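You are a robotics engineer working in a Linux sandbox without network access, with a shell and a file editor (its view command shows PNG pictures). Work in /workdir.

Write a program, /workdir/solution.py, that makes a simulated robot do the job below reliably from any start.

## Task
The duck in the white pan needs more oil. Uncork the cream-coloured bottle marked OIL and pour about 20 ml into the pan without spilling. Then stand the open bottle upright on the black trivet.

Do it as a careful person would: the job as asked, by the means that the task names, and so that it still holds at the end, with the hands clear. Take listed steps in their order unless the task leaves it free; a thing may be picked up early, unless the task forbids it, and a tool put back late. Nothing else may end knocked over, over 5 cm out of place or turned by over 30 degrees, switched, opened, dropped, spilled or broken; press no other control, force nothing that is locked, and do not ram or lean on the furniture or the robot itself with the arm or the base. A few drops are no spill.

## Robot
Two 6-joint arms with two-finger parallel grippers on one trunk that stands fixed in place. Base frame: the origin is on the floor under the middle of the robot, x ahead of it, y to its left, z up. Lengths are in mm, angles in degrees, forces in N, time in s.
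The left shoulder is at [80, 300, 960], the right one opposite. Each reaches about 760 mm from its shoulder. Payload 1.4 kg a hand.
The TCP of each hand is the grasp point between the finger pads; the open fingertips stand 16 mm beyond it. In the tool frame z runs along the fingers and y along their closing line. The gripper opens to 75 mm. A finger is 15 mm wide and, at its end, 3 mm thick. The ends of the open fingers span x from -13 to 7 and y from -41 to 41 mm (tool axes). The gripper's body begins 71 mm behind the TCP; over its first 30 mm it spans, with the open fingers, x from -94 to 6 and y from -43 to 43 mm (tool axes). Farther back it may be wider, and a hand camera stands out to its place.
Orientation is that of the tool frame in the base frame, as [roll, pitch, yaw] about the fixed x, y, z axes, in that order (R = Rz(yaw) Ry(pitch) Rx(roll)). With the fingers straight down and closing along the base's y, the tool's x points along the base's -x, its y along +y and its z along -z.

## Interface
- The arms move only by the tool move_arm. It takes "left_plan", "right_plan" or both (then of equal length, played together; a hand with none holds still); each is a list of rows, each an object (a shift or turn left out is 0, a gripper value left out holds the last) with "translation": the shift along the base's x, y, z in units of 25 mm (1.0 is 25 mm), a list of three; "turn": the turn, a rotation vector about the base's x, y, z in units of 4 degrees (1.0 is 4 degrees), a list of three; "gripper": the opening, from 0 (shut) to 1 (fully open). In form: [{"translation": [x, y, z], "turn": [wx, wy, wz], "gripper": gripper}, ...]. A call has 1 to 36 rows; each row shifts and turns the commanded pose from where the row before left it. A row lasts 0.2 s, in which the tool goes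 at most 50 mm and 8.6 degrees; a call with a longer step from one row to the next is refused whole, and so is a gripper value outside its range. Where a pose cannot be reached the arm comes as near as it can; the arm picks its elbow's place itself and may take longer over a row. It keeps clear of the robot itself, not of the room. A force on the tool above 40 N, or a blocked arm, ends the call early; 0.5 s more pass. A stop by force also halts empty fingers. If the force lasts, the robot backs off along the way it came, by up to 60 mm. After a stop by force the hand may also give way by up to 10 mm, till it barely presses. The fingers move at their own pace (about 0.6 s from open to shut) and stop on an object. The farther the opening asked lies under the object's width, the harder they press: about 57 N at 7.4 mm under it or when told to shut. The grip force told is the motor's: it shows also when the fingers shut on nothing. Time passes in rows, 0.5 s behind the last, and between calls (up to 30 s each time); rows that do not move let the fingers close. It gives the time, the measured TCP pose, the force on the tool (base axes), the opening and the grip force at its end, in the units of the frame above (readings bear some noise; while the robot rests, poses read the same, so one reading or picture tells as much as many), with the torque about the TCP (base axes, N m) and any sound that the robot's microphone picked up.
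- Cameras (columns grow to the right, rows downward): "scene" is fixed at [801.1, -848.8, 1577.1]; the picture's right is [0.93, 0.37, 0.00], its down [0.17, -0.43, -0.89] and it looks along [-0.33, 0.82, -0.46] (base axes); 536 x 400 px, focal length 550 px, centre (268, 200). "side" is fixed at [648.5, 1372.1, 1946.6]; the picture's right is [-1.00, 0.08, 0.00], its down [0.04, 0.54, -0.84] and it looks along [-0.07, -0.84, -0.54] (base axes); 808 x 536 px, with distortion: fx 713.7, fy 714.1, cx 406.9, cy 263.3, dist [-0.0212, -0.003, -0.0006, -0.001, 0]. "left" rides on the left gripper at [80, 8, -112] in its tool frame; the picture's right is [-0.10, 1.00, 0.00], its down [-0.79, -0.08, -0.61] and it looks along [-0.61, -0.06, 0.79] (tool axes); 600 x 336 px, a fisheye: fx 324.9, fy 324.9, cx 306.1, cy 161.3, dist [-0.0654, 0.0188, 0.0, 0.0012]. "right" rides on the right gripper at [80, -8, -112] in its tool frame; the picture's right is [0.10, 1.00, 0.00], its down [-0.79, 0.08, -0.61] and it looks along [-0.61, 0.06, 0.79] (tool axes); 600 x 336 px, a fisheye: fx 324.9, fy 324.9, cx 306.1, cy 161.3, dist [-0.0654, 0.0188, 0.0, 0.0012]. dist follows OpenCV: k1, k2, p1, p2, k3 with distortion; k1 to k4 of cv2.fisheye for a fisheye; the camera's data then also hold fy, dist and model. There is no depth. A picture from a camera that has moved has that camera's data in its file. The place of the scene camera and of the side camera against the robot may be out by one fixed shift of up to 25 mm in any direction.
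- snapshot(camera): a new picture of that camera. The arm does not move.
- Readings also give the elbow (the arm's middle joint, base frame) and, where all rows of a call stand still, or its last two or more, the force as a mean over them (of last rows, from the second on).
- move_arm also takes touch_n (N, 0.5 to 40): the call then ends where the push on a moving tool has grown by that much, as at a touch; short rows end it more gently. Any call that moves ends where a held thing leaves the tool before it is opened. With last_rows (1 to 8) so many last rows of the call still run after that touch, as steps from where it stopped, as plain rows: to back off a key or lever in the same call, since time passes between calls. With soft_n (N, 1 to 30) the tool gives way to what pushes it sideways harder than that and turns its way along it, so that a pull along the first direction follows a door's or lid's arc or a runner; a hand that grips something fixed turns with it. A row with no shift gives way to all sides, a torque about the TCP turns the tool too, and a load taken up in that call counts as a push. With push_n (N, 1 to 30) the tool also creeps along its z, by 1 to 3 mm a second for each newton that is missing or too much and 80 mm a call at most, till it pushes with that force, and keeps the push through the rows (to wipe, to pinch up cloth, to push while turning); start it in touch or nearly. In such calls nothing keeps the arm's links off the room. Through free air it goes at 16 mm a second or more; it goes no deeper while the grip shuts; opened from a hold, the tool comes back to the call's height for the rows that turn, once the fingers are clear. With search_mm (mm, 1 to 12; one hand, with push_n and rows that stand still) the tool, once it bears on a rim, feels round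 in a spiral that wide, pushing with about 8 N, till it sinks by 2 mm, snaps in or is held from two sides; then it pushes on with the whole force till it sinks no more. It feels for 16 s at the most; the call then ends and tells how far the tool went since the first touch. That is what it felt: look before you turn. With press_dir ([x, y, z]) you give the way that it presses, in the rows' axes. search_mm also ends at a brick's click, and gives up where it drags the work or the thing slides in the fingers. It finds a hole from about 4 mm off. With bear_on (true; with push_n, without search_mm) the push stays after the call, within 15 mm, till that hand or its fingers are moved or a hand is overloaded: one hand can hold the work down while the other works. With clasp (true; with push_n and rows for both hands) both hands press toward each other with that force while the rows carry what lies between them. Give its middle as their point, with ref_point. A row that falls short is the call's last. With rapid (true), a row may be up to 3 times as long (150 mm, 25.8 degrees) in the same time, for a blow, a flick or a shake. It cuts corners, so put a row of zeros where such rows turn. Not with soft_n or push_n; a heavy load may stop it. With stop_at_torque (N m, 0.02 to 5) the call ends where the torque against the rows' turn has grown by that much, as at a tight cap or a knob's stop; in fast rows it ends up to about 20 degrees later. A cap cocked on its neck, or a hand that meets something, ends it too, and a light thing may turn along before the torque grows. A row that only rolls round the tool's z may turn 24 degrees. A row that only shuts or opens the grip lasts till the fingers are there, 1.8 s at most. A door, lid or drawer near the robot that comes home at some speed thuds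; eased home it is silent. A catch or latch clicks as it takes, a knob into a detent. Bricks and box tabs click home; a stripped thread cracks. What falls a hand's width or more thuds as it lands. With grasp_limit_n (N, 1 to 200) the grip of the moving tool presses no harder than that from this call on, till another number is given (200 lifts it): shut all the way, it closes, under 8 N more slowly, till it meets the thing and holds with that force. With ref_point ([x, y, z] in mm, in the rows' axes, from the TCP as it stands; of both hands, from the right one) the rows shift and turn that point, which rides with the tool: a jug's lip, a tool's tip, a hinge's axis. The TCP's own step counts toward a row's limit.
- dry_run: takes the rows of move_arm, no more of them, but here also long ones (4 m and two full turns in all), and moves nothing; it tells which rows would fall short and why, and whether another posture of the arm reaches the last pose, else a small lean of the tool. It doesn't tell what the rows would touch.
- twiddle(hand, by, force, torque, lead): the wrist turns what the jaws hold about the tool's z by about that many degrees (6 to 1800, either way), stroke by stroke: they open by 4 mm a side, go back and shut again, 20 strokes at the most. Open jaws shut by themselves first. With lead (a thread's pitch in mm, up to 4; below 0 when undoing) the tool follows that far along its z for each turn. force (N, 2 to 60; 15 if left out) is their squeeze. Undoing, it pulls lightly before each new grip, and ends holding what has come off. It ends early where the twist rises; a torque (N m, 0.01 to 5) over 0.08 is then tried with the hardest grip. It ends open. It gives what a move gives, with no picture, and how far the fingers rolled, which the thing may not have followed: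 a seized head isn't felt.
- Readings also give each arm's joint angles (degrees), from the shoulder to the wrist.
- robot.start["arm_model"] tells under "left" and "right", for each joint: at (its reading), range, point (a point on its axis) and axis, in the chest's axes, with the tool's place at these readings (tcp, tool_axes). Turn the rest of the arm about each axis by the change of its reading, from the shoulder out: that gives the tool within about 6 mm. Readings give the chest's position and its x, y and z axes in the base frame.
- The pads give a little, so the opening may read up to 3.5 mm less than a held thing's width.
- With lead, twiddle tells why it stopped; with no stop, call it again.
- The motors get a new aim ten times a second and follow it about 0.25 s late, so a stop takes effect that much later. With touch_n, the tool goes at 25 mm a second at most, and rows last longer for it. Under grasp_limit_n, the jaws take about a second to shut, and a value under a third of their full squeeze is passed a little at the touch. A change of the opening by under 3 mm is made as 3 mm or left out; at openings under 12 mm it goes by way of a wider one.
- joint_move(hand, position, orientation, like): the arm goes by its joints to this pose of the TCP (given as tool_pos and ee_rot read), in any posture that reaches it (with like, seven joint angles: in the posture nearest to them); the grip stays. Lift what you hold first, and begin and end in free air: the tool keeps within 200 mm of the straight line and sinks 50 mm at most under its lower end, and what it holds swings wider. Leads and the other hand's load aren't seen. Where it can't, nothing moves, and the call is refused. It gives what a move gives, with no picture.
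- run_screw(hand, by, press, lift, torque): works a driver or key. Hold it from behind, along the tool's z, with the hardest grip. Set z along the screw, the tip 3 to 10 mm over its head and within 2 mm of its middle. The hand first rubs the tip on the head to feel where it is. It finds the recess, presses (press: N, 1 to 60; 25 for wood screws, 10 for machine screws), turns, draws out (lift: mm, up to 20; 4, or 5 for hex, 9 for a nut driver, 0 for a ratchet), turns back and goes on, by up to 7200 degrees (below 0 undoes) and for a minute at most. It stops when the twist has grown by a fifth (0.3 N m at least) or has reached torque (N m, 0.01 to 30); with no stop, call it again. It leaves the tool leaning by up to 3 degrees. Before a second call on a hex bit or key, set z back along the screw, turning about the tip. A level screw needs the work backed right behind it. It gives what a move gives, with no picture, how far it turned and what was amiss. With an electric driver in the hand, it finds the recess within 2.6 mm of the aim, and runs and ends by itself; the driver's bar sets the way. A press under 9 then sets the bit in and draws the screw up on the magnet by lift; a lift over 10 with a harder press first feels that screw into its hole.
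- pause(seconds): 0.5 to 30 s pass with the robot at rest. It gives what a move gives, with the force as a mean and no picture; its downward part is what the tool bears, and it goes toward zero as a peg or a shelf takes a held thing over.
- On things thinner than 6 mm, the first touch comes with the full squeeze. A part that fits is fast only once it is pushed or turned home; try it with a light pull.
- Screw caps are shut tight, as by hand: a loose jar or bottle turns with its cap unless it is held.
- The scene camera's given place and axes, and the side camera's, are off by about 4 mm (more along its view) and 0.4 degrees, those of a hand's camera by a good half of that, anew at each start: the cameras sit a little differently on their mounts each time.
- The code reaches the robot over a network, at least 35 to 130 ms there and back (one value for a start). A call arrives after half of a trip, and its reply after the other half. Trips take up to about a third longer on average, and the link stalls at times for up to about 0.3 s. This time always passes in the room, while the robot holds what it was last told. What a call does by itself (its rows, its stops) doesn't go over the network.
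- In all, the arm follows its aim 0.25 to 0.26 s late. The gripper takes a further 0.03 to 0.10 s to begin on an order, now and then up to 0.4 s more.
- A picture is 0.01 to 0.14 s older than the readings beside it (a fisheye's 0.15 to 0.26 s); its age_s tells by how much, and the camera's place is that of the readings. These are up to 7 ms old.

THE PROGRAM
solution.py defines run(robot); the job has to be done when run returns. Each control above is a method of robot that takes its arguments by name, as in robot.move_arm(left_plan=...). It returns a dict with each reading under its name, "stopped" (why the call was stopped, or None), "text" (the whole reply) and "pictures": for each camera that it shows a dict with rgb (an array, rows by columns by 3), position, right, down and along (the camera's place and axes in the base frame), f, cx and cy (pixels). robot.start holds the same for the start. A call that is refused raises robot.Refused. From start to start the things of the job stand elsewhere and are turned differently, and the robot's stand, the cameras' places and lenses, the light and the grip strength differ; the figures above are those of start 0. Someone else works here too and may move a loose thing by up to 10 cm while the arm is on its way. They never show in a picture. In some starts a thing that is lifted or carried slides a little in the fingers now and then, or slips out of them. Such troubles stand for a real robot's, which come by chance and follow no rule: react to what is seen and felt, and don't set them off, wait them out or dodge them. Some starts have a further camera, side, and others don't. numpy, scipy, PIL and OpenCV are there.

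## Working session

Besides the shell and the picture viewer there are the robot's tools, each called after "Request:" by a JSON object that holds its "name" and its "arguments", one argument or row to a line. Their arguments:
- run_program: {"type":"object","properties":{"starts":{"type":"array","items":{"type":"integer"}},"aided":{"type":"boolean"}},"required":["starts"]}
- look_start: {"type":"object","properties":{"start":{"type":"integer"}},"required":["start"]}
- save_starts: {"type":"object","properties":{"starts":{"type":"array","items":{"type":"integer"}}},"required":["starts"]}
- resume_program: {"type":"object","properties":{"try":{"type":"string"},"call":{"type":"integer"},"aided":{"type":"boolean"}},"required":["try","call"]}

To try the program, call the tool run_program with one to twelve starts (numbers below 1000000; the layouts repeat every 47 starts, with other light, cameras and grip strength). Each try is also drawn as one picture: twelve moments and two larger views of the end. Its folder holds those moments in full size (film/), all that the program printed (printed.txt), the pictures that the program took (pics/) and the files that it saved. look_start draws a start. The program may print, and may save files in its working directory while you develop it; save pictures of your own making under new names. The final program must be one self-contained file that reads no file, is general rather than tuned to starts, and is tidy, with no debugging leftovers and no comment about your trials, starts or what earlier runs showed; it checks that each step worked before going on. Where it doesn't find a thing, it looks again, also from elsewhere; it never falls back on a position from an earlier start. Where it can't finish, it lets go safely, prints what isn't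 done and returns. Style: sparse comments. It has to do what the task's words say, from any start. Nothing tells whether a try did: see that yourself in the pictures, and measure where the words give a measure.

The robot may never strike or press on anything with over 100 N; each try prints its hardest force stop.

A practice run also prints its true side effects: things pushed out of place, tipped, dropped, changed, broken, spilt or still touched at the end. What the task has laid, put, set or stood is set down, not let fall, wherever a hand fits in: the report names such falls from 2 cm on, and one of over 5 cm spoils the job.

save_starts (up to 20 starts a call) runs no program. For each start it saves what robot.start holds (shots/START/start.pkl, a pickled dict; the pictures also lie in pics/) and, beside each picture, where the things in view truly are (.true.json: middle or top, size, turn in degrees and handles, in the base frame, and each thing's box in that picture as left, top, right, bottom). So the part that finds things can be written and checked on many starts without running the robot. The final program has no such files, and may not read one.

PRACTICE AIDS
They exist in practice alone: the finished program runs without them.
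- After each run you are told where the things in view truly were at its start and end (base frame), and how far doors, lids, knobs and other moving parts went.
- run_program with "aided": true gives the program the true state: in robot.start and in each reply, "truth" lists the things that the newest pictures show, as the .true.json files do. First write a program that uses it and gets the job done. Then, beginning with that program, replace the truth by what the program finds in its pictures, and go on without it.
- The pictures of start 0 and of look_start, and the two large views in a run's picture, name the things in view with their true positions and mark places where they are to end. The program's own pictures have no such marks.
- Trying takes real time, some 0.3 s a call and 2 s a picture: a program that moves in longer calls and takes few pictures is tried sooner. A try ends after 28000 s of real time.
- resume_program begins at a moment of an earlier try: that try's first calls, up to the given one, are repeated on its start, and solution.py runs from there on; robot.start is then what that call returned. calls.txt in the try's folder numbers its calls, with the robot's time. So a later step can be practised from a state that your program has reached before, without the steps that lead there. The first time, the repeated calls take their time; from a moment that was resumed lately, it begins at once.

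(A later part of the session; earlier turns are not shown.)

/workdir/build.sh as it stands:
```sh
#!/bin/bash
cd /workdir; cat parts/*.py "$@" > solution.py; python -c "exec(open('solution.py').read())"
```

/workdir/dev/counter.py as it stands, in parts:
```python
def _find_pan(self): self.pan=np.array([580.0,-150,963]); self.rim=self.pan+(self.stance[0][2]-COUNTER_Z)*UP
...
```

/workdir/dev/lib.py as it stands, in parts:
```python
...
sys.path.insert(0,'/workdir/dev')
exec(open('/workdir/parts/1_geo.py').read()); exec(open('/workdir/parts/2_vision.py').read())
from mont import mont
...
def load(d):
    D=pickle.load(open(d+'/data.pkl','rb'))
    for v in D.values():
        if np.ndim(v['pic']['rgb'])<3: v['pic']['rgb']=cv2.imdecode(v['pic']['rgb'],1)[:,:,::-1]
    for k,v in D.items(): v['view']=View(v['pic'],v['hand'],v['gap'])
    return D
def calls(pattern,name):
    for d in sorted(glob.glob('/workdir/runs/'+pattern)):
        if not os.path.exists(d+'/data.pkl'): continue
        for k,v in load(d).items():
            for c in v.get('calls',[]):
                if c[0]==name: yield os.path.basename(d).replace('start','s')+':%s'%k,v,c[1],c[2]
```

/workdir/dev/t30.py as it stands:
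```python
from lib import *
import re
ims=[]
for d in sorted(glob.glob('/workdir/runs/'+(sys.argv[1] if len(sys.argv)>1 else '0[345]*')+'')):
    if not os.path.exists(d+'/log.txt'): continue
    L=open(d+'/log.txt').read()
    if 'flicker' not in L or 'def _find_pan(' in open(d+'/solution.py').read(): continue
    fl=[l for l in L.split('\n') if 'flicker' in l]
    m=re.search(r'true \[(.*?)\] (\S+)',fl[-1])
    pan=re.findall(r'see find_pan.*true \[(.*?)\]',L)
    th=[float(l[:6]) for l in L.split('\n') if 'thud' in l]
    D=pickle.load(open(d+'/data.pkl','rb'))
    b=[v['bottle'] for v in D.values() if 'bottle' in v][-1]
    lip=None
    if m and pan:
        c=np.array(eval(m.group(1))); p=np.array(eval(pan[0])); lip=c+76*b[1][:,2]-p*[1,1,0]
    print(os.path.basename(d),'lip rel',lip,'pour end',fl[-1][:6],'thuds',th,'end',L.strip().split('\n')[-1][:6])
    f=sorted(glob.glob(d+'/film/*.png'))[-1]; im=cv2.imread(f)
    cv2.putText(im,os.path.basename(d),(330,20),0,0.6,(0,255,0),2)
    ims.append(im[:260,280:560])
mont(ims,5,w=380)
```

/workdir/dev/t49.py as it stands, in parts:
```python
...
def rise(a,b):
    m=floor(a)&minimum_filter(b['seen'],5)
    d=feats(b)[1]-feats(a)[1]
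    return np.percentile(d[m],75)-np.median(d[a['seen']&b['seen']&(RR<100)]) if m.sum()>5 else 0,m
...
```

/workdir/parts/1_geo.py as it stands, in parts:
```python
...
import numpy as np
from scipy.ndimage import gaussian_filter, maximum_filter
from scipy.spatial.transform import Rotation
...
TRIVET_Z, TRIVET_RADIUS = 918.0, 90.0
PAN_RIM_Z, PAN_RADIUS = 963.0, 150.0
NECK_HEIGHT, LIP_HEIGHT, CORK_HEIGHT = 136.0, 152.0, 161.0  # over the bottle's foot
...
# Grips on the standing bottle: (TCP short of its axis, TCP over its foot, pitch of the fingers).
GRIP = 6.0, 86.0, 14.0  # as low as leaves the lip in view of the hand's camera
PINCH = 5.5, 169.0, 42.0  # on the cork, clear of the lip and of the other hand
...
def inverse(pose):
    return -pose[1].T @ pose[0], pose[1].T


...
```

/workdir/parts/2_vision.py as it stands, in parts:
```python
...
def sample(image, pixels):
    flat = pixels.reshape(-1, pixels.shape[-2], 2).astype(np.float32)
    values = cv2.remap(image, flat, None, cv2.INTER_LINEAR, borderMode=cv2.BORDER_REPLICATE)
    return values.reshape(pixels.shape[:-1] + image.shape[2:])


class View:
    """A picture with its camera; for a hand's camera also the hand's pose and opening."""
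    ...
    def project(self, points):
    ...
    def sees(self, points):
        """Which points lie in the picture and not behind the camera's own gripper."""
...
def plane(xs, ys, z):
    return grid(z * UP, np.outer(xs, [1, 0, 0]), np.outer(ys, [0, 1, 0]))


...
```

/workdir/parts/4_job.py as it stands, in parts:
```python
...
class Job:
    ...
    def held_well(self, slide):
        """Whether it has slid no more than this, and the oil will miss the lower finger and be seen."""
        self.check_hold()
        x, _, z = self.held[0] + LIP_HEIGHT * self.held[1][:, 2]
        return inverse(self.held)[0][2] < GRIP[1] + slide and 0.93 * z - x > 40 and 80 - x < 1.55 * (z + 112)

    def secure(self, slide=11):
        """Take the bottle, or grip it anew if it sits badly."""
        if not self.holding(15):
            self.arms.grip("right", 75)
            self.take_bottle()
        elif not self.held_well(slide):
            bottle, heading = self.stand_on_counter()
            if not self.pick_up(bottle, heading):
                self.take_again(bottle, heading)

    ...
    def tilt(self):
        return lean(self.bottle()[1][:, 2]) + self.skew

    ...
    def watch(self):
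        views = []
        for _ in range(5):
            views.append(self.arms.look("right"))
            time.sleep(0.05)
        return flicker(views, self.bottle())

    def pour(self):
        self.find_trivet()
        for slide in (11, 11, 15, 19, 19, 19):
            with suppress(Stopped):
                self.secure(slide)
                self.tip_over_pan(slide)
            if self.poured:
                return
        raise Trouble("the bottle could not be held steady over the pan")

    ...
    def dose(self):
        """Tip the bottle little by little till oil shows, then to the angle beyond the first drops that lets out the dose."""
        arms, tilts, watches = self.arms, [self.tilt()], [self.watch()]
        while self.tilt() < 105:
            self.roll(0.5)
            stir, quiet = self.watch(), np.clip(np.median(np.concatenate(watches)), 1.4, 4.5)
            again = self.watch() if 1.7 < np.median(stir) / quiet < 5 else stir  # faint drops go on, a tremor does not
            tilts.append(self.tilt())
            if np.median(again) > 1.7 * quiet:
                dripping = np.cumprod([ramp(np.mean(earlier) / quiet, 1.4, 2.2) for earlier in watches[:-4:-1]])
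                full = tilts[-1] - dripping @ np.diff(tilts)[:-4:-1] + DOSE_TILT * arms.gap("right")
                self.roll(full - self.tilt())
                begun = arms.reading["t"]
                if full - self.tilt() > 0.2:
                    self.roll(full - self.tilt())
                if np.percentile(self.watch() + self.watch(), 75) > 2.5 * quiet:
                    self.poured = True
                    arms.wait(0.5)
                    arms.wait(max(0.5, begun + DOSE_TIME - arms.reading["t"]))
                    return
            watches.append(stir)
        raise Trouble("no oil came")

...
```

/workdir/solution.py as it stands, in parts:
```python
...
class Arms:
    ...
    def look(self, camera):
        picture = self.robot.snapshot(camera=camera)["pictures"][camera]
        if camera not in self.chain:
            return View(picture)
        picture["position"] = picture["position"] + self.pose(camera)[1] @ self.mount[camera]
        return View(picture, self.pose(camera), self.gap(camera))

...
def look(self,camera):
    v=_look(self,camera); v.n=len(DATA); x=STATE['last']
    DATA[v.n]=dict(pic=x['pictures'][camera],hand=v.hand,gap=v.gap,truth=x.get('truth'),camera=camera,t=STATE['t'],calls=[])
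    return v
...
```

View /workdir/dev/v.png

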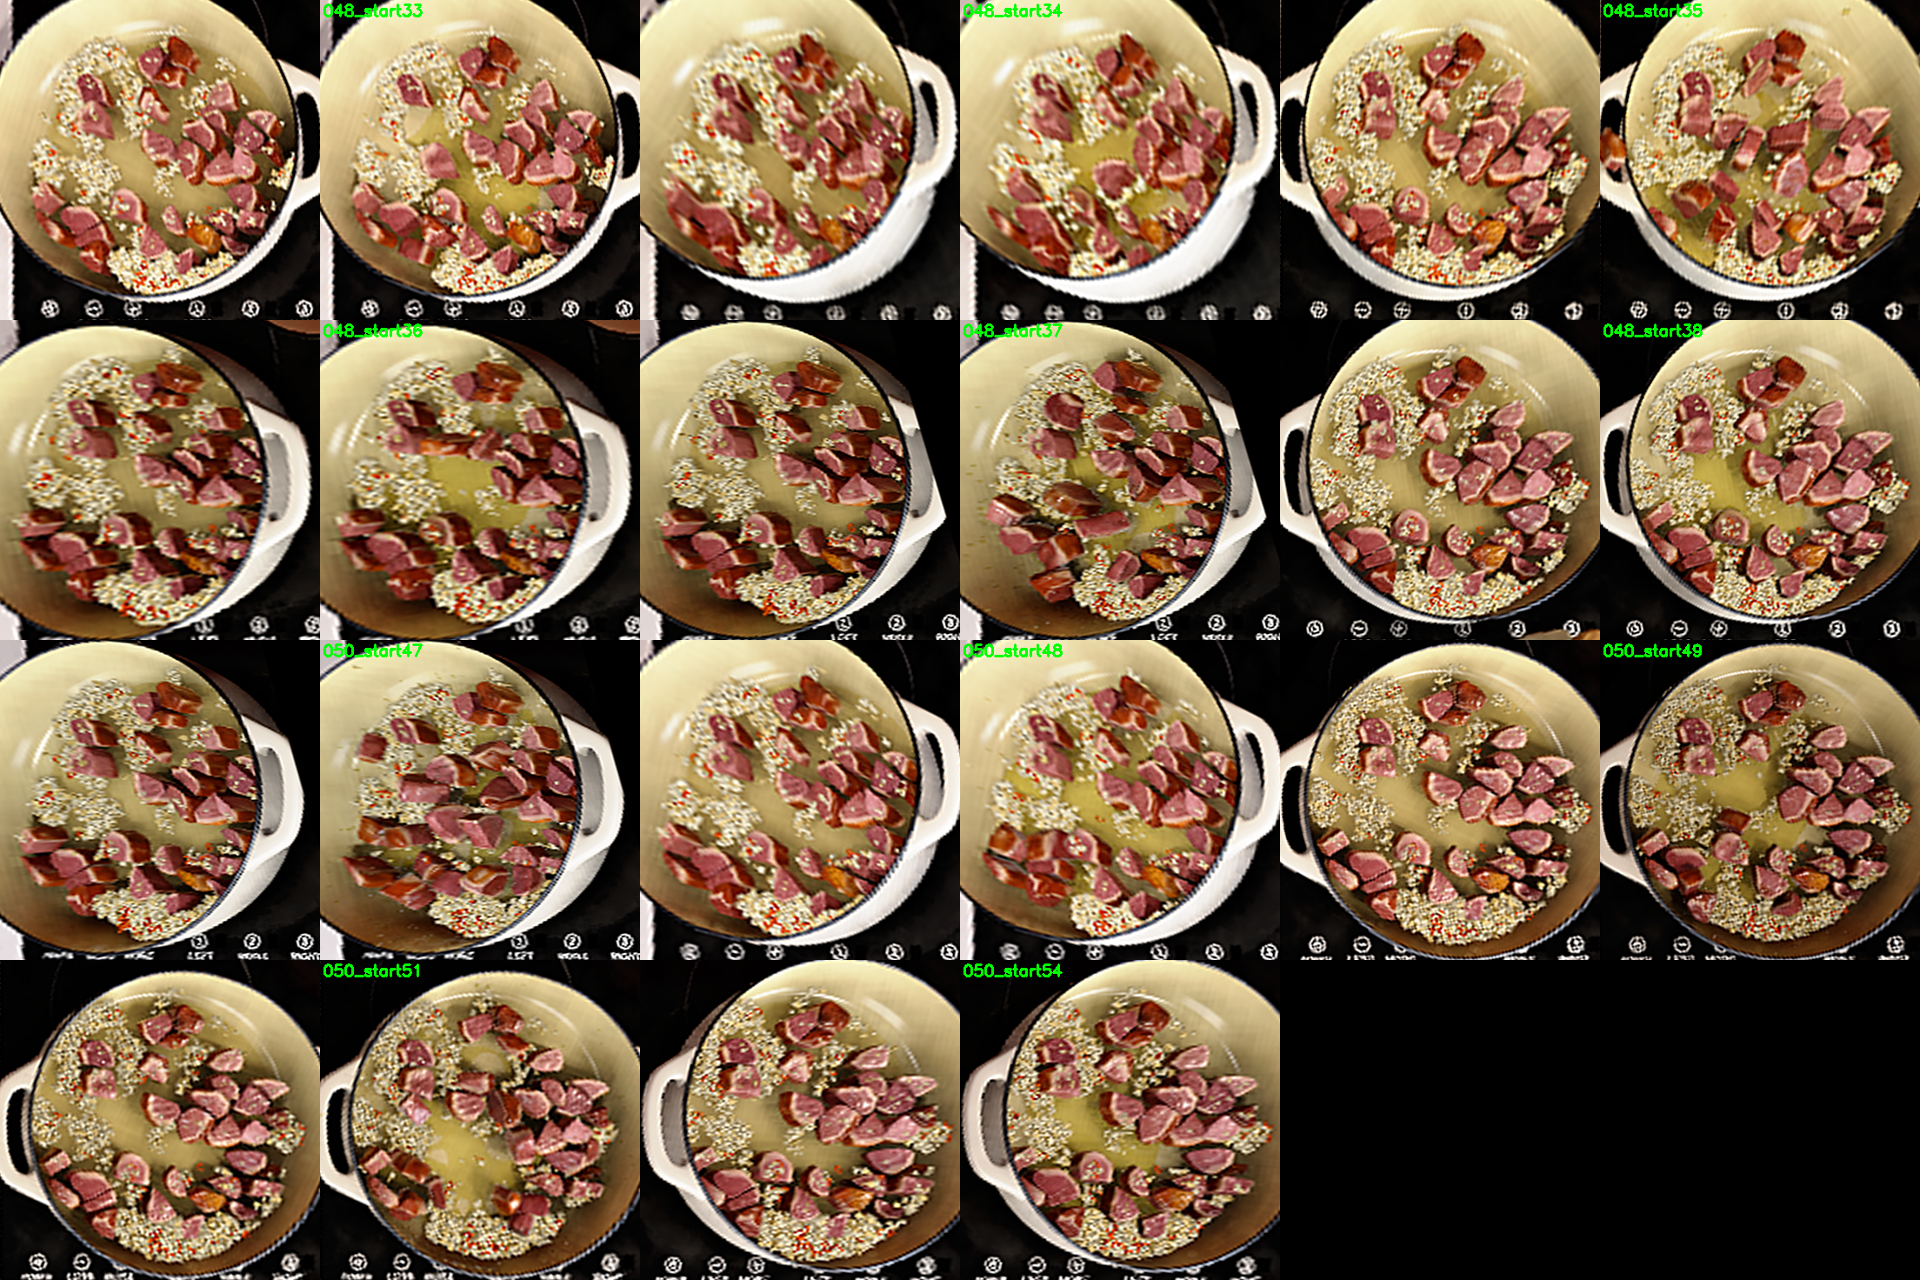

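```bash
cd /workdir/dev; cp v.png v_prev.png; cat ducks.pkl | python -c "
import pickle,sys,numpy as np
np.set_printoptions(precision=0,suppress=True)
for p,s in sorted(pickle.load(open('ducks.pkl','rb')),key=lambda x:x[0][0]): print(p,s)"; cat counter.py | head -60
```

```text
[-105.  -26.  921.  -90.    0.] [22.0, 25.0, 23.0]
[-102.   64.  924.  -90.    0.] [25.0, 32.0, 28.0]
[-90. -80. 921. -90.   0.] [32.0, 19.0, 22.0]
[-85.   3. 919. -90.   0.] [30.0, 38.0, 19.0]
[-80. -44. 923. -90.   0.] [31.0, 25.0, 27.0]
[-79.  66. 920. -90.   0.] [33.0, 23.0, 21.0]
[-72. 103. 924. -90.   4.] [30.0, 31.0, 28.0]
[-66. -98. 924. -90.   0.] [35.0, 16.0, 29.0]
[-66. -60. 920. -90.   0.] [34.0, 25.0, 20.0]
[-64.  76. 920. -90.   0.] [41.0, 31.0, 21.0]
[-61. -13. 918. -90.   0.] [22.0, 32.0, 16.0]
[ -50. -108.  921.  -90.    0.] [23.0, 14.0, 22.0]
[-47.  33. 919. -90.   0.] [34.0, 34.0, 19.0]
[-42. -84. 922. -90.   0.] [35.0, 25.0, 25.0]
[-41. 112. 925. -90.   0.] [26.0, 27.0, 30.0]
[-10. -89. 925. -90.   0.] [25.0, 27.0, 31.0]
[ -9. -60. 918. -90.   0.] [34.0, 33.0, 17.0]
[ -5. -32. 922. -90.   0.] [31.0, 39.0, 25.0]
[   4. -114.  924.  -90.    0.] [22.0, 22.0, 28.0]
[ 12.   1. 918. -90.   0.] [34.0, 34.0, 17.0]
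[ 18. -45. 924. -90.   0.] [36.0, 30.0, 29.0]
[ 22. -90. 919. -90.   0.] [32.0, 33.0, 19.0]
[  33. -105.  924.  -90.    0.] [33.0, 21.0, 28.0]
[ 36. -58. 923. -90.   0.] [27.0, 25.0, 27.0]
[ 38.  66. 920. -90.   0.] [31.0, 30.0, 21.0]
[ 54.  10. 921. -90.   0.] [31.0, 33.0, 22.0]
[ 63. -62. 922. -90.   0.] [31.0, 22.0, 25.0]
[ 68.  68. 919. -90.   0.] [34.0, 27.0, 19.0]
[ 82. -10. 920. -90.   0.] [31.0, 16.0, 21.0]

def _find_pan(self): self.pan=np.array([580.0,-150,963]); self.rim=self.pan+(self.stance[0][2]-COUNTER_Z)*UP
Job.find_pan=_find_pan
measure_rim=lambda view,guess:(0,guess)
Job.stand_on_trivet=lambda self: self.arms.wait(0.5)
FIRST_TILT=80.0
```

```bash
cd /workdir/dev; python t30.py '0[345]*' | cut -c1-170; for r in 036 041 042 046 048 050; do grep -h "^NEAR_SIDE\|^DOSE_TILT\|^POUR\|^SPOT" $(ls -d ../runs/${r}_* | head -1)/solution.py | cut -c1-160; done
```

```text
032_start0 lip rel [ -35.1  -20.1 1025.3] pour end  166.5 thuds [] end  166.5
032_start11 lip rel [ -45.6  -19.  1029.7] pour end  170.5 thuds [] end  170.5
032_start6 lip rel [ -45.4  -29.5 1025.4] pour end  173.8 thuds [] end  173.8
034_start15 lip rel [ -31.    -6.7 1010.6] pour end  227.4 thuds [237.6, 246.4] end  248.6
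034_start7 lip rel [ -40.6  -17.7 1007.5] pour end  154.3 thuds [] end  183.5
036_start10 lip rel [ -24.2  -38.7 1024.4] pour end  244.9 thuds [] end  291.4
036_start15 lip rel [ -45.4    1.  1020.7] pour end  171.9 thuds [] end  202.5
036_start18 lip rel [ -58.4  -28.7 1019.8] pour end  184.1 thuds [] end  218.4
036_start21 lip rel [ -49.7  -38.2 1012.3] pour end  153.8 thuds [] end  183.3
041_start10 lip rel [-40.  -38.  993.8] pour end  234.8 thuds [] end  267.4
041_start15 lip rel [ -64.3   -4.4 1031.8] pour end  216.2 thuds [] end  249.5
041_start19 lip rel [ -63.   -62.9 1024.6] pour end  237.8 thuds [245.4, 248.9, 252.9, 259.2, 262.4, 264.1, 268.3] end  268.3
041_start20 lip rel [ -66.5  -24.2 1024.4] pour end  241.5 thuds [251.7, 260.3, 270.6] end  270.6
042_start10 lip rel [-46.7 -39.5 991. ] pour end  169.0 thuds [186.1] end  200.6
042_start19 lip rel [ -55.3  -61.6 1021.1] pour end  206.9 thuds [217.1, 220.9] end  238.3
042_start20 lip rel [ -72.6  -20.4 1036.3] pour end  154.1 thuds [168.3] end  186.8
042_start22 lip rel [ -51.5  -26.6 1039.2] pour end  170.5 thuds [] end  242.0
046_start10 lip rel [-33.3  32.6 995.7] pour end  192.1 thuds [209.3] end  223.0
046_start20 lip rel [ -19.8   22.9 1030.7] pour end  152.9 thuds [] end  184.6
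046_start25 lip rel [ -46.8   21.7 1005.1] pour end  226.8 thuds [234.4] end  259.3
046_start31 lip rel [ -38.5   31.8 1006.6] pour end  193.6 thuds [] end  228.5
046_start4 lip rel [ -67.     4.5 1024.2] pour end  173.9 thuds [] end  205.2
046_start8 lip rel [-70.8  16.9 998.9] pour end  157.4 thuds [] end  187.2
048_start33 lip rel None pour end  153.2 thuds [] end  198.5
048_start34 lip rel None pour end  168.1 thuds [] end  199.8
048_start35 lip rel None pour end  149.2 thuds [] end  181.3
048_start36 lip rel None pour end  177.2 thuds [] end  207.1
048_start37 lip rel None pour end  245.0 thuds [] end  278.5
048_start38 lip rel None pour end  180.9 thuds [] end  213.3
050_start47 lip rel [ -96.    20.4 1047.3] pour end  266.8 thuds [297.3] end  297.3
050_start48 lip rel [ -40.2   88.5 1026.9] pour end  160.7 thuds [] end  192.2
050_start49 lip rel [ -95.6   17.4 1041.8] pour end  164.4 thuds [] end  195.1
050_start51 lip rel [ -94.6   22.3 1032.8] pour end  157.6 thuds [] end  188.0
050_start54 lip rel [-104.5   17.7 1051.4] pour end  161.5 thuds [] end  192.7
050_start58 lip rel [ -18.7   87.1 1022.8] pour end  196.1 thuds [] end  230.1
050_start60 lip rel [ -27.3   85.8 1027.6] pour end  227.8 thuds [] end  258.2
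050_start61 lip rel [ -17.5   91.9 1032.9] pour end  154.7 thuds [] end  185.9
050_start64 lip rel [ -20.9   83.5 1030.9] pour end  178.0 thuds [] end  208.6
050_start68 lip rel [ -39.8   79.2 1026.7] pour end  184.5 thuds [] end  215.9
050_start75 lip rel [ -94.2   30.7 1019.4] pour end  287.8 thuds [262.7, 264.9, 267.0, 272.6, 295.5, 299.6, 304.2, 306.4, 307.6, 308.9, 310.5, 311.3, 318.9] end  319.8
050_start82 lip rel [ -98.    22.8 1038.9] pour end  147.5 thuds [] end  176.2
DOSE_TILT, DOSE_TIME = 0.07, 7.0
DOSE_TILT, DOSE_TIME = 0.07, 7.0
DOSE_TILT, DOSE_TIME = 0.07, 7.0
NEAR_SIDE, BARE_SPOT = np.array([-70.0, -55, 50]), np.array([-15.0, 35, 25])
DOSE_TILT, DOSE_TIME = 0.07, 7.0
NEAR_SIDE, BARE_SPOT = np.array([-70.0, -55, 50]), np.array([-15.0, 35, 37])
DOSE_TILT, DOSE_TIME = 0.064, 7.0
NEAR_SIDE, BARE_SPOT = np.array([-70.0, -55, 50]), np.array([-15.0, 35, 37])
DOSE_TILT, DOSE_TIME = 0.064, 7.0
```

```bash
cd /workdir; sed -n '1,199p' runs/050_start75/log.txt | grep -v " [<>] \(check_hold\|held_well\|sight\|home_in\)" | grep -v "left 1[0-9]/" | cut -c1-190 | sed -n '14,95p'
```

```text
   1.2 < survey ([455.7  85.2 899.2] [461.6  72.9 898.4])
   6.3      right 18/1 [ 347.2  -20.4 1109.1] head 45 pitch 58.1 gap 75.1 F [0.7, -0.9, 0.4] q [44. 16. 59. 73. 90. -0.] [1. 1. 1.]
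   6.3   see search_bottle 2 right (0.630 <[450.  120.3 905.2] z[ 1.7 -2.1] h41>) true [455.0, 108.0, 976.0] 43.0 0
   6.3 < find_bottle <[450.  120.3 905.2] z[ 1.7 -2.1] h41>
   6.3 > grasp <[450.  120.3 905.2] z[0. 0.] h41> 40.568
   8.6      right 5/1 [ 380.4   60.4 1116.8] head 41 pitch 39.7 gap 75.1 F [-1.6, -2.8, -0.2] q [50. 16. 67. 47. 97.  6.] [ 2.  2. -5.]
   8.6   see measure_corked 3 right (0.541 <[456.1 127.  903.3] z[ 0.1 -4. ] h42>) true [455.0, 108.0, 976.0] 43.0 0
  11.1      right 6/1 [ 404.1   83.8 1055.2] head 40 pitch 31.5 gap 75.1 F [2.6, 1.9, 2.0] q [50. 14. 89. 19. 99.  6.] [ 1. -2. -0.]
  12.1      right 2/1 [ 402.6   79.4 1054.1] head 40 pitch 31.6 gap 75.1 F [1.9, 3.2, 0.7] q [50. 13. 91. 18. 98.  5.] [ 1. -1.  6.]
  13.2      right 2/1 [ 403.2   79.3 1056.2] head 40 pitch 31.3 gap 75.1 F [-1.5, -1.6, -3.0] q [50. 13. 91. 18. 98.  5.] [ 1. -0. 10.]
  14.2      right 2/1 [ 403.7   80.2 1060.6] head 40 pitch 31.0 gap 75.1 F [-1.1, 0.2, -2.3] q [50. 13. 90. 19. 98.  5.] [ 0. -1.  9.]
  14.2   see measure_corked 4 right (0.603 <[452.  115.1 905.9] z[ 1.2 -2.6] h42>) true [455.0, 108.0, 976.0] 43.0 0
  16.4      right 4/1 [ 409.6   67.5 1065.6] head 44 pitch 29.5 gap 75.1 F [1.3, 2.3, 0.4] q [47. 10. 93. 16. 92.  5.] [ 0. -2.  4.]
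  17.4      right 2/1 [ 409.1   66.9 1062.3] head 44 pitch 29.7 gap 75.1 F [1.7, 2.2, 2.8] q [47. 10. 93. 16. 92.  5.] [ 0. -2.  1.]
  17.4   see measure_corked 5 right (0.682 <[452.2 115.2 906.2] z[ 0.6 -2.9] h42>) true [455.0, 108.0, 976.0] 43.0 0
  19.8      right 6/1 [ 430.7   87.2 1026.6] head 43 pitch 17.9 gap 75.1 F [0.3, 0.5, 2.5] q [ 47.  13. 108. -13.  94.   4.] [ 1.  0. -6.]
  20.9      right 2/1 [ 431.3   88.5 1017.4] head 43 pitch 18.6 gap 75.1 F [-0.5, -1.9, 0.3] q [ 47.  14. 108. -14.  94.   4.] [ 0.  1. -4.]
  20.9 > pick_up <[452.2 115.2 906.2] z[ 0.6 -2.9] h42> 40.568
  22.3      right 4/1 [449.9 107.8 993.8] head 42 pitch 12.2 gap 75.1 F [-0.1, -0.4, 1.9] q [ 48.  21. 110. -30.  95.   4.] [-1.  0. -6.]
  22.3   see measure_close 6 right (0.556 <[451.9 110.5 901.9] z[-0.1 -2.2] h41>) true [455.0, 108.0, 976.0] 43.0 0
  23.9      right 2/1 [446.6 103.6 984.5] head 41 pitch 13.0 gap 75.1 F [1.3, 0.9, 0.3] q [ 48.  21. 112. -30.  96.   3.] [-0. -0. -3.]
  25.0      right 2/1 [447.4 103.8 985.9] head 41 pitch 12.5 gap 75.1 F [1.1, 0.5, 0.5] q [ 48.  21. 112. -31.  96.   3.] [-1. -1. -1.]
  25.0   see measure_close 7 right (0.551 <[452.  110.5 902.2] z[ 0.1 -2.4] h41>) true [455.0, 108.0, 976.0] 43.0 0
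  25.0 > grip right 0
  27.1 < grip 42.800
  27.1   see measure_held 8 right (0.442 <[79.5 -0.9 24.5] z[-55.9  -0.2] h178>) true [455.0, 108.0, 976.0] 42.0 0
  28.3      right 1/3 [448.2 104.1 988.7] head 41 pitch 11.9 gap 42.8 F [0.2, 0.7, -3.7] q [ 48.  21. 112. -31.  96.   3.] [ 4.  5. 30.]
  30.5    ! stopped in row 6 (right hand): the held thing left the tool; the commanded pose is now the measured one ['stopped in row 6 (right hand): the held thing left the tool; the command
  30.5      right 6/1 [ 454.1  108.9 1096.5] head 41 pitch 7.3 gap 0.0 F [0.5, 0.0, 0.0] q [ 48.  15.  99. -16.  96.   3.] 
  30.5 > lower_bottle
  30.5 < lower_bottle None
  30.5 > grip right 75
  31.9 < grip 75.100
  31.9 > withdraw <[452.  110.5 902.2] z[ 0.1 -2.4] h41> 40.568
  33.7      right 5/1 [ 431.1   86.6 1087.1] head 42 pitch 19.1 gap 75.1 F [-1.5, -1.0, -3.8] q [48. 11. 95.  3. 96.  4.] 
  35.1      right 4/1 [ 405.    63.8 1088.5] head 42 pitch 29.5 gap 75.1 F [-3.1, -4.0, -4.6] q [48.  9. 89. 22. 95.  5.] 
  36.6      right 4/1 [ 382.2   41.5 1114.7] head 43 pitch 37.3 gap 75.1 F [-4.3, -4.7, -6.3] q [47. 10. 77. 41. 94.  6.] 
  36.6 < withdraw None
  36.6 < pick_up False
  36.6 < grasp False
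  36.6 > find_bottle
  36.6 > survey
  36.6   see find_trivet 9 scene (0.734 [448.3 236.2 918. ]) true [438.0, 283.0, 909.0] -148.0 0
  36.6   see find_trivet 10 side (0.649 [437.  259.6 918. ]) true [438.0, 283.0, 909.0] -148.0 0
  36.6   see find_pan 9 scene (0.906 [774.3 -48.2 963. ]) true [770.0, -10.0, 934.0] -90.0 0
  36.6   see find_pan 10 side (0.945 [767.7 -33.7 963. ]) true [770.0, -10.0, 934.0] -90.0 0
  36.6   see search_bottle 9 scene (0.665 <[463.9  71.3 899. ] z[ 0.1 -0.5] h36>) true [457.0, 107.0, 976.0] 39.0 0
  36.6   see search_bottle 10 side (0.762 <[457.1  82.5 899.6] z[0.1 0.2] h134>) true [457.0, 107.0, 976.0] 39.0 0
  36.6 < survey ([457.1  82.5 899.6] [463.9  71.3 899. ])
  39.2      right 6/1 [ 348.6  -21.1 1108.2] head 43 pitch 57.9 gap 75.1 F [-3.1, -2.9, -3.7] q [44. 15. 60. 73. 90.  0.] 
  39.2   see search_bottle 11 right (0.644 <[453.4 118.2 904.2] z[ 2.  -1.9] h37>) true [457.0, 107.0, 976.0] 39.0 0
  39.2 < find_bottle <[453.4 118.2 904.2] z[ 2.  -1.9] h37>
  39.2 > grasp <[453.4 118.2 904.2] z[0. 0.] h37> 36.936
  41.5      right 5/1 [ 381.4   61.7 1113.3] head 38 pitch 40.3 gap 75.1 F [-2.3, -5.3, -2.2] q [ 51.  17.  66.  48. 100.   9.] 
  41.5   see measure_corked 12 right (0.530 <[456.8 124.1 902.4] z[ 0.2 -3.4] h38>) true [457.0, 107.0, 976.0] 39.0 0
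  44.0      right 6/1 [ 405.7   84.2 1051.4] head 36 pitch 32.0 gap 75.1 F [2.2, 2.9, 1.6] q [ 51.  15.  88.  20. 103.   8.] 
  45.3      right 3/1 [ 405.2   81.8 1057.6] head 37 pitch 30.8 gap 75.1 F [0.9, 2.7, 0.7] q [ 51.  14.  89.  19. 103.   7.] 
  45.3   see measure_corked 13 right (0.638 <[452.4 114.  905.2] z[ 1.3 -2. ] h37>) true [457.0, 107.0, 976.0] 39.0 0
  47.8      right 6/1 [ 426.6   90.9 1030.8] head 38 pitch 18.8 gap 75.1 F [-0.3, 0.0, 1.3] q [ 50.  13. 106. -10. 101.   6.] 
  49.2      right 4/1 [ 431.6   91.3 1019.8] head 38 pitch 19.3 gap 75.1 F [-0.9, 0.1, 1.8] q [ 49.  15. 106. -11. 101.   6.] 
  49.2 > pick_up <[452.4 114.  905.2] z[ 1.3 -2. ] h37> 36.936
  50.9      right 5/1 [450.2 108.8 990.7] head 38 pitch 14.1 gap 75.1 F [-0.7, 0.7, 2.0] q [ 49.  22. 108. -26. 101.   6.] 
  50.9   see measure_close 14 right (0.517 <[454.4 106.5 901.5] z[ 0.6 -1.3] h36>) true [457.0, 107.0, 976.0] 39.0 0
  52.6      right 3/1 [449.8 102.1 981.8] head 36 pitch 14.2 gap 75.1 F [0.3, 1.3, 0.7] q [ 49.  22. 110. -28. 102.   5.] 
  53.7      right 2/1 [450.3 101.2 982.2] head 36 pitch 14.1 gap 75.1 F [1.1, 2.2, -0.2] q [ 49.  22. 110. -28. 103.   4.] 
  54.7      right 2/1 [450.7 101.1 984.3] head 36 pitch 13.9 gap 75.1 F [1.3, 4.1, -1.5] q [ 49.  22. 110. -28. 102.   4.] 
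  55.8      right 2/1 [451.2 100.2 987.6] head 36 pitch 13.6 gap 75.1 F [1.9, 2.9, -1.5] q [ 49.  21. 110. -28. 102.   4.] 
  55.8   see measure_close 15 right (0.506 <[454.7 107.  903.1] z[ 0.8 -1.6] h36>) true [457.0, 107.0, 976.0] 39.0 0
  55.8 > grip right 0
  57.5 < grip 42.800
  57.5   see measure_held 16 right (0.443 <[79.9 -0.  27.4] z[-55.7  -0.6] h178>) true [458.0, 106.0, 976.0] 37.0 0
  58.7      right 1/3 [451.5 100.8 990.6] head 36 pitch 13.1 gap 42.8 F [2.1, 2.6, -2.0] q [ 49.  21. 110. -28. 102.   4.] 
  60.5      right 6/1 [ 454.3  103.2 1075.9] head 36 pitch 13.3 gap 42.8 F [-0.3, 0.6, -5.9] q [ 49.  16.  97.  -9. 102.   4.] 
  60.5 < pick_up True
  60.5 < grasp True
  60.5 < take_bottle None
  60.5 < secure None
  63.5      right 12/1 [ 431.4 -120.2 1144.8] head 87 pitch 27.7 gap 42.8 F [-5.4, 1.7, -7.1] q [  9.  18.  58.  82.  30. -87.] 
  65.0      right 4/1 [ 432.9 -114.8 1111.7] head 85 pitch 29.5 gap 42.8 F [6.5, -1.8, 0.1] q [ 10.  13.  73.  70.  33. -86.] 
  66.0      right 2/1 [ 428.3 -117.7 1114.6] head 84 pitch 30.4 gap 42.8 F [4.0, -1.1, 0.0] q [ 10.  11.  74.  69.  34. -86.] 
  66.0 > pinch 0
  70.8      left 21/1 [ 391.5   69.3 1151.7] head -73 pitch 21.9 gap 75.1 F [3.5, -0.2, 1.7] q [ 20.  -7.  94.  36.  42. -49.] 
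```

```bash
cd /workdir/dev; cat > t50.py <<'EOF'
from lib import *
import re
for d in sorted(glob.glob('/workdir/runs/'+sys.argv[1])):
    if not os.path.exists(d+'/log.txt'): continue
    L=open(d+'/log.txt').read()
    if 'flicker' not in L: continue
    D=pickle.load(open(d+'/data.pkl','rb'))
    k0=min(k for k,v in D.items() if 'first' in v)
    H=[c[2] for k,v in D.items() if k<k0 for c in v['calls'] if c[0]=='measure_held']
    out=[]
    for s,h in H[:1]+H[-2:]:
        x,_,z=h[0]+152*h[1][:,2]; out.append('%.2f h%.0f r%.2f c%.0f'%(s,inverse(h)[0][2],(80-x)/(z+112),0.93*z-x))
    fl=re.findall(r'flicker.*tilt (\S+) (\[[\d, ]*\])',L)
    print(os.path.basename(d),' | '.join(out),' '.join(a+b.replace(' ','') for a,b in fl[-3:]))
EOF
python t50.py '0[45]*'
```

```text
041_start10 0.43 h83 r1.47 c59 | 0.43 h87 r1.36 c61 | 0.48 h85 r1.35 c65 94.0[4,11,11,6] 94.8[9,15,15,6] 96.2[22,23,15,7]
041_start15 0.49 h85 r1.47 c54 | 0.58 h94 r1.34 c48 | 0.62 h95 r1.32 c48 85.9[1,2,2,3] 86.5[53,28,3,16] 89.4[12,10,11,14]
041_start19 0.42 h85 r1.46 c56 | 0.37 h75 r1.51 c70 | 0.52 h77 r1.54 c65 97.6[5,1,2,7] 98.5[54,44,60,42] 99.4[48,78,90,44]
041_start20 0.45 h85 r1.43 c57 | 0.51 h89 r1.32 c60 | 0.66 h96 r1.24 c55 90.4[5,6,6,1] 91.0[12,57,38,15] 93.5[14,30,12,19]
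042_start10 0.43 h84 r1.44 c60 | 0.41 h84 r1.44 c59 | 0.46 h82 r1.45 c62 90.2[26,25,6,31] 93.0[43,35,35,33] 93.0[31,40,30,32]
042_start19 0.47 h89 r1.37 c55 | 0.46 h92 r1.33 c53 | 0.69 h96 r1.31 c48 86.4[13,17,56,27] 89.9[36,57,52,27] 89.9[68,38,27,37]
042_start20 0.45 h84 r1.43 c59 | 0.49 h83 r1.40 c64 | 0.64 h83 r1.39 c64 91.4[19,19,14,16] 95.1[18,17,20,20] 95.1[40,35,28,27]
042_start22 0.47 h83 r1.49 c56 | 0.44 h83 r1.44 c61 | 0.64 h82 r1.48 c60 83.6[15,15,28,12] 86.0[56,58,57,32] 86.0[29,44,19,38]
046_start10 0.47 h86 r1.43 c56 | 0.51 h89 r1.34 c58 | 0.47 h88 r1.34 c61 91.3[19,12,16,7] 94.0[16,12,14,21] 94.0[16,20,9,12]
046_start20 0.49 h83 r1.45 c59 | 0.71 h88 r1.37 c59 | 0.69 h87 r1.37 c59 90.8[19,26,29,29] 94.0[35,31,47,51] 94.0[81,28,25,33]
046_start25 0.44 h86 r1.44 c54 | 0.64 h83 r1.48 c57 | 0.62 h83 r1.48 c57 90.0[11,15,12,13] 92.2[17,31,26,25] 92.2[30,31,28,23]
046_start31 0.41 h84 r1.44 c58 | 0.73 h85 r1.44 c58 | 0.73 h84 r1.44 c59 90.1[24,16,16,12] 93.3[21,27,30,31] 93.3[29,28,20,16]
046_start4 0.41 h84 r1.39 c63 | 0.58 h83 r1.39 c65 | 0.53 h83 r1.37 c67 89.5[10,18,21,37] 92.9[58,37,23,36] 92.9[61,34,23,50]
046_start8 0.38 h84 r1.48 c55 | 0.58 h84 r1.51 c54 | 0.55 h85 r1.50 c51 87.5[19,14,20,20] 90.8[25,16,16,11] 90.8[23,14,17,25]
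047_start23 0.51 h86 r1.39 c58 | 0.60 h85 r1.40 c61 | 0.58 h85 r1.39 c62 89.5[31,3,33,36] 93.0[27,22,29,41] 93.0[20,24,28,25]
047_start24 0.57 h84 r1.42 c60 | 0.65 h86 r1.41 c57 | 0.61 h86 r1.41 c57 91.7[37,35,12,10] 94.9[46,25,44,18] 94.9[35,37,37,33]
047_start26 0.44 h84 r1.43 c60 | 0.54 h83 r1.40 c65 | 0.52 h86 r1.40 c59 90.1[13,30,16,10] 92.8[75,62,51,43] 92.8[77,22,74,79]
047_start27 0.31 h107 r1.20 c37 | 0.51 h85 r1.47 c54 | 0.50 h85 r1.47 c54 89.8[15,17,16,2] 92.9[56,48,63,74] 92.9[57,42,18,52]
047_start28 0.46 h83 r1.43 c61 | 0.57 h81 r1.43 c65 | 0.58 h82 r1.44 c63 88.9[19,40,36,17] 92.1[40,69,82,15] 92.1[100,77,82,83]
047_start29 0.48 h84 r1.42 c61 | 0.67 h83 r1.41 c64 | 0.62 h82 r1.41 c65 89.2[30,28,31,44] 92.5[33,23,27,35] 92.5[33,54,36,68]
047_start30 0.50 h83 r1.44 c60 | 0.54 h81 r1.44 c65 | 0.61 h80 r1.43 c66 87.8[25,18,11,20] 90.7[29,43,58,40] 90.7[45,46,38,43]
047_start32 0.38 h86 r1.41 c58 | 0.56 h92 r1.38 c48 | 0.52 h92 r1.40 c47 94.3[17,14,28,27] 97.5[30,60,57,26] 97.5[35,54,59,45]
048_start33 0.44 h87 r1.44 c54 | 0.60 h85 r1.44 c57 | 0.59 h86 r1.43 c56 84.8[33,29,32,37] 87.4[73,53,27,49] 87.4[58,74,63,65]
048_start34 0.43 h90 r1.39 c53 | 0.51 h85 r1.38 c63 | 0.54 h85 r1.38 c62 85.3[11,17,18,5] 88.2[84,24,31,32] 88.2[29,29,19,25]
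048_start35 0.49 h86 r1.43 c56 | 0.68 h85 r1.44 c56 | 0.52 h85 r1.44 c57 90.2[7,9,7,8] 92.8[8,43,19,27] 92.8[43,30,28,23]
048_start36 0.44 h85 r1.44 c57 | 0.61 h83 r1.46 c59 | 0.50 h83 r1.43 c63 87.8[27,17,17,18] 90.4[24,27,21,29] 90.4[23,14,16,23]
048_start37 0.36 h88 r1.39 c56 | 0.64 h97 r1.32 c46 | 0.62 h96 r1.32 c47 85.7[14,7,6,10] 88.1[22,19,18,15] 88.1[19,19,17,20]
048_start38 0.55 h89 r1.41 c52 | 0.64 h88 r1.40 c54 | 0.67 h89 r1.40 c54 86.5[1,34,34,2] 88.4[71,58,53,71] 88.4[23,23,62,65]
050_start47 0.48 h87 r1.40 c57 | 0.58 h91 r1.30 c58 | 0.47 h91 r1.30 c59 87.2[25,17,19,9] 89.8[61,82,71,39] 89.8[53,59,46,29]
050_start48 0.48 h85 r1.43 c58 | 0.67 h92 r1.36 c51 | 0.54 h92 r1.36 c52 85.6[16,62,65,9] 88.6[36,64,45,48] 88.6[75,68,46,41]
050_start49 0.46 h84 r1.45 c59 | 0.66 h82 r1.44 c63 | 0.65 h81 r1.44 c64 91.6[19,11,22,26] 94.0[42,45,53,55] 94.0[29,31,34,54]
050_start51 0.36 h85 r1.41 c61 | 0.44 h82 r1.40 c67 | 0.43 h81 r1.40 c69 87.7[6,4,21,19] 90.9[35,50,7,57] 90.9[45,51,16,64]
050_start54 0.43 h86 r1.42 c58 | 0.69 h85 r1.42 c59 | 0.66 h84 r1.42 c60 91.5[12,19,22,17] 94.2[37,34,39,65] 94.2[43,42,76,70]
050_start58 0.49 h77 r1.41 c76 | 0.65 h90 r1.35 c56 | 0.57 h94 r1.30 c53 87.8[10,12,14,15] 90.9[53,81,77,22] 90.9[58,67,22,24]
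050_start60 0.40 h104 r1.22 c41 | 0.70 h79 r1.51 c62 | 0.43 h80 r1.51 c61 87.3[37,19,23,1] 90.3[42,41,21,31] 90.3[54,57,53,70]
050_start61 0.48 h82 r1.46 c60 | 0.63 h81 r1.46 c62 | 0.52 h81 r1.44 c64 84.8[24,22,17,18] 87.0[23,56,64,64] 87.0[54,55,71,74]
050_start64 0.47 h85 r1.43 c57 | 0.49 h82 r1.41 c66 | 0.48 h80 r1.38 c71 87.6[23,6,12,17] 90.1[38,32,42,17] 90.1[12,28,48,46]
050_start68 0.53 h85 r1.44 c57 | 0.69 h84 r1.42 c61 | 0.70 h84 r1.42 c61 92.3[32,33,49,41] 94.8[53,82,63,80] 94.8[83,72,73,60]
050_start75 0.44 h83 r1.44 c60 | 0.56 h76 r1.52 c67 | 0.54 h75 r1.53 c68 101.2[8,26,40,28] 103.4[6,24,20,7] 103.4[7,8,19,17]
050_start82 0.43 h84 r1.44 c59 | 0.56 h82 r1.44 c62 | 0.52 h83 r1.44 c61 86.7[2,3,4,4] 89.3[33,34,30,16] 89.3[12,34,34,22]
```

```bash
cd /workdir/dev; cat mkp.py; cat > t51.py <<'EOF'
from t49 import *
for f in sorted(glob.glob('pc/'+sys.argv[1]+'.pkl')):
    F,fl=pickle.load(open(f,'rb'))
    firsts=sorted(set(x['first'] for x in F)); W=[[x for x in F if x['first']==k][-1] for k in firsts]
    t=np.array([w['tilt'] for w in W])
    sc=[rise(a,b)[0]*100 for a,b in zip(W,W[1:])]
    i=int(np.argmax(np.array(sc)>7))
    # false: 5 degree spans before the wake; true: from 2 degrees before the wake to 3 after
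    pre=[rise(W[int(np.argmin(abs(t[:j]-(t[j]-5))))],W[j])[0]*100 for j in range(4,i+1)]
    a=int(np.argmin(abs(t[:i+1]-(t[i]-2)))); b=i+1+int(np.argmin(abs(t[i+1:]-(t[i]+3.5))))
    first=[rise(W[0],W[j])[0]*100 for j in range(1,i+1)]
    print(f[3:-4],'pre max %.1f'%max(pre or [0]),'true %.1f'%(rise(W[a],W[b])[0]*100),'| from first: pre %.1f true %.1f'%(max(first or [0]),rise(W[0],W[b])[0]*100))
EOF
python t51.py '0[45]*'
```

```text
# cache rectified pan views of all watches of real pours
from lib import *
import re
os.makedirs('pc',exist_ok=True)
for d in sorted(glob.glob('/workdir/runs/'+sys.argv[1])):
    if not os.path.exists(d+'/log.txt'): continue
    L=open(d+'/log.txt').read(); name=os.path.basename(d)
    if 'flicker' not in L or 'def _find_pan(' in open(d+'/solution.py').read() or os.path.exists('pc/'+name+'.pkl'): continue
    D=load(d)
    rim=[c[2] for v in D.values() for c in v['calls'] if c[0]=='measure_rim']
    pans=[c[2][1] for v in D.values() for c in v['calls'] if c[0]=='find_pan' and c[2][0]>0.45]
    rim=rim[-1][1] if rim and rim[-1][0]>0.35 else np.mean(pans,0)+15*UP
    s=np.arange(120,-121,-2.0); pts=rim-54*UP+plane(s,s,0)
    K=[k for k,v in D.items() if 'first' in v]
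    out=[]
    for k in K:
        v=D[k]['view']; out.append(dict(k=k,first=D[k]['first'],t=D[k]['t'],tilt=lean(D[k]['bottle'][1][:,2]),im=sample(v.rgb,v.project(pts)).astype(np.float16),seen=v.sees(pts)))
    fl={int(m.group(1)):eval(m.group(2)) for m in re.finditer(r'flicker (\d+) .*?tilt [\d.]+ (\[[\d, ]*\])',L)}
    pickle.dump((out,fl),open('pc/'+name+'.pkl','wb')); print(name,len(out),flush=True)
041_start10 pre max 0.0 true 3.2 | from first: pre 0.0 true 3.2
041_start15 pre max 2.1 true 40.1 | from first: pre 3.3 true 42.7
041_start19 pre max 0.0 true 0.1 | from first: pre 0.0 true 0.1
041_start20 pre max 2.7 true 33.2 | from first: pre 6.0 true 39.9
042_start10 pre max 0.0 true 18.3 | from first: pre 0.9 true 18.3
042_start19 pre max 0.0 true 0.2 | from first: pre 0.0 true 0.2
042_start20 pre max 3.5 true 27.8 | from first: pre 4.0 true 35.2
042_start22 pre max 1.4 true 41.1 | from first: pre 1.4 true 37.6
046_start10 pre max 1.8 true 25.5 | from first: pre 1.5 true 26.7
046_start20 pre max 1.2 true 15.2 | from first: pre 1.9 true 14.8
046_start25 pre max 1.2 true 18.2 | from first: pre 1.2 true 22.0
046_start31 pre max 1.9 true 8.7 | from first: pre 5.0 true 8.8
046_start4 pre max 1.6 true 19.2 | from first: pre 2.1 true 19.3
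046_start8 pre max 0.4 true 20.6 | from first: pre 0.5 true 20.6
048_start33 pre max 1.6 true 24.1 | from first: pre 2.3 true 26.5
048_start34 pre max 1.3 true 30.2 | from first: pre 1.7 true 31.0
048_start35 pre max 2.4 true 17.2 | from first: pre 3.4 true 20.5
048_start36 pre max 2.9 true 18.2 | from first: pre 3.9 true 19.8
048_start37 pre max 2.1 true 21.8 | from first: pre 3.9 true 24.0
048_start38 pre max 1.4 true 32.0 | from first: pre 2.7 true 35.1
050_start47 pre max 1.3 true 20.3 | from first: pre 2.4 true 21.6
050_start48 pre max 1.8 true 17.0 | from first: pre 3.5 true 15.6
050_start49 pre max 2.9 true 19.3 | from first: pre 4.6 true 22.8
050_start51 pre max 2.2 true 22.2 | from first: pre 5.4 true 27.0
050_start54 pre max 1.7 true 20.3 | from first: pre 2.9 true 22.8
050_start58 pre max 0.5 true 13.1 | from first: pre 0.5 true 11.0
050_start60 pre max 0.3 true 16.5 | from first: pre 0.3 true 14.4
050_start61 pre max 0.3 true 14.2 | from first: pre 0.4 true 12.8
050_start64 pre max 1.3 true 16.1 | from first: pre 1.9 true 17.9
050_start68 pre max 0.8 true 23.8 | from first: pre 1.5 true 21.6
050_start75 pre max 3.2 true 21.5 | from first: pre 5.5 true 24.9
050_start82 pre max 3.3 true 26.9 | from first: pre 3.2 true 27.1
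```

```bash
cd /workdir; python - <<'EOF'
import re
p='parts/1_geo.py'; s=open(p).read()
s=s.replace("from scipy.ndimage import gaussian_filter, maximum_filter","from scipy.ndimage import gaussian_filter, maximum_filter, minimum_filter")
s=s.replace("PAN_RIM_Z, PAN_RADIUS = 963.0, 150.0","PAN_RIM_Z, PAN_RADIUS, PAN_DEPTH = 963.0, 150.0, 54.0")
s=s.replace("GRIP = 6.0, 86.0, 14.0","GRIP = 6.0, 87.0, 14.0")
s=s.replace("np.array([-15.0, 35, 37])","np.array([-28.0, -12, 37])")
open(p,'w').write(s)
p='parts/2_vision.py'; s=open(p).read()
s=s.rstrip('\n')+'''


def yellowing(before, after, rim):
    """How much yellower the bare floor in the pan's middle has become, against the rest of it."""
    steps = np.arange(-100, 101, 2.0)
    points, radius = rim + plane(steps, steps, -PAN_DEPTH), np.hypot(*np.meshgrid(steps, steps))
    old, new = (gaussian_filter(np.log(sample(view.rgb, view.project(points)) + 8), (1, 1, 0)) for view in (before, after))
    seen = minimum_filter(before.sees(points) & after.sees(points), 5) & (radius < 100)
    bare = seen & (radius < 80)
    if bare.sum() < 200:
        return 0.0
    for unlike, share in ((maximum_filter(old @ [1, -1, 0], 5), 25),
                          (maximum_filter(old.mean(-1), 5) - minimum_filter(old.mean(-1), 5), 40)):
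        bare &= unlike <= np.percentile(unlike[bare], share)
    rise = (new - old) @ [0, 1, -1]
    return np.percentile(rise[bare], 75) - np.median(rise[seen])


'''
open(p,'w').write(s)
p='parts/4_job.py'; s=open(p).read()
s=s.replace("80 - x < 1.55 * (z + 112)","80 - x < 1.49 * (z + 112)")
s=s.replace("def secure(self, slide=11)","def secure(self, slide=10)").replace("for slide in (11, 11, 15, 19, 19, 19)","for slide in (10, 10, 14, 18, 18, 18)")
s=s.replace("""        arms, tilts, watches = self.arms, [self.tilt()], [self.watch()]
""","""        arms, tilts, watches = self.arms, [self.tilt()], [self.watch()]
        dry = arms.look("right")
""")
s=s.replace("""                if np.percentile(self.watch() + self.watch(), 75) > 2.5 * quiet:
""","""                stream = np.percentile(self.watch() + self.watch(), 75) > 2.5 * quiet
                if stream or yellowing(dry, arms.look("right"), self.rim) > 0.08:
""")
open(p,'w').write(s)
EOF
cd dev; cat > t52.py <<'EOF'
from lib import *
for d in sorted(glob.glob('/workdir/runs/'+sys.argv[1])):
    if not os.path.exists(d+'/log.txt'): continue
    L=open(d+'/log.txt').read(); name=os.path.basename(d)
    if 'flicker' not in L or 'def _find_pan(' in open(d+'/solution.py').read(): continue
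    D=pickle.load(open(d+'/data.pkl','rb'))
    rim=[c[2] for v in D.values() for c in v['calls'] if c[0]=='measure_rim']
    if not rim: continue
    rim=rim[-1][1]
    K=sorted(set(v['first'] for v in D.values() if 'first' in v))
    def V(k):
        p=dict(D[k]['pic']); p['rgb']=cv2.imdecode(p['rgb'],1)[:,:,::-1]; return View(p,D[k]['hand'],D[k]['gap'])
    a=V(K[0]+4)
    print(name,[int(round(100*yellowing(a,V(k+4),rim))) for k in K[-12:]])
EOF
python t52.py '0[45][2680]*'
```

```text
046_start10 [25, 25, 21, 18, 15, 15, 12, 12, 13, 14, 13, 16]
046_start20 [1, 1, 1, 2, 1, 1, 1, 2, 2, 23, 14, 16]
046_start25 [18, 18, 15, 15, 14, 14, 12, 13, 13, 14, 12, 16]
046_start31 [5, 5, 4, 0, 0, 0, 0, 0, -1, 9, 5, 6]
046_start4 [1, 1, 2, 2, 2, 2, 2, 1, 2, 23, 16, 20]
046_start8 [20, 20, 19, 20, 19, 22, 21, 22, 22, 22, 22, 26]
048_start33 [1, 1, 2, 2, 1, 1, 2, 2, 2, 20, 25, 33]
048_start34 [1, 1, 1, 2, 2, 1, 1, 1, 1, 1, 27, 38]
048_start35 [3, 3, 3, 3, 3, 3, 3, 3, 3, 3, 20, 22]
048_start36 [4, 3, 3, 3, 3, 4, 3, 4, 4, 20, 19, 21]
048_start37 [3, 3, 4, 3, 3, 4, 4, 3, 23, 24, 24, 39]
048_start38 [2, 2, 2, 2, 2, 2, 3, 2, 2, 24, 34, 45]
050_start47 [2, 2, 2, 2, 2, 2, 2, 2, 2, 22, 21, 19]
050_start48 [2, 3, 3, 4, 4, 4, 4, 4, 4, 21, 20, 18]
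050_start49 [3, 3, 4, 4, 5, 4, 4, 5, 25, 26, 23, 23]
050_start51 [3, 2, 3, 4, 4, 5, 5, 5, 5, 25, 26, 24]
050_start54 [2, 2, 2, 2, 2, 2, 2, 3, 3, 22, 22, 22]
050_start58 [1, 0, 1, 1, 1, 1, 1, 1, 1, 15, 12, 12]
050_start60 [0, 0, 0, 0, 0, 0, 0, 0, 0, 17, 14, 25]
050_start61 [0, 0, 0, 0, 0, 0, 0, 18, 17, 17, 13, 16]
050_start64 [1, 2, 2, 2, 1, 2, 2, 2, 2, 22, 18, 22]
050_start68 [1, 1, 1, 1, 1, 1, 1, 1, 1, 17, 22, 32]
050_start75 [40, -18, 36, 19, 22, 15, -6, -14, 26, -18, 23, 12]
050_start82 [2, 2, 2, 3, 3, 3, 3, 3, 3, 3, 27, 26]
```

```bash
cd /workdir; ./build.sh dev/trace.py
```

```text
(no output)
```

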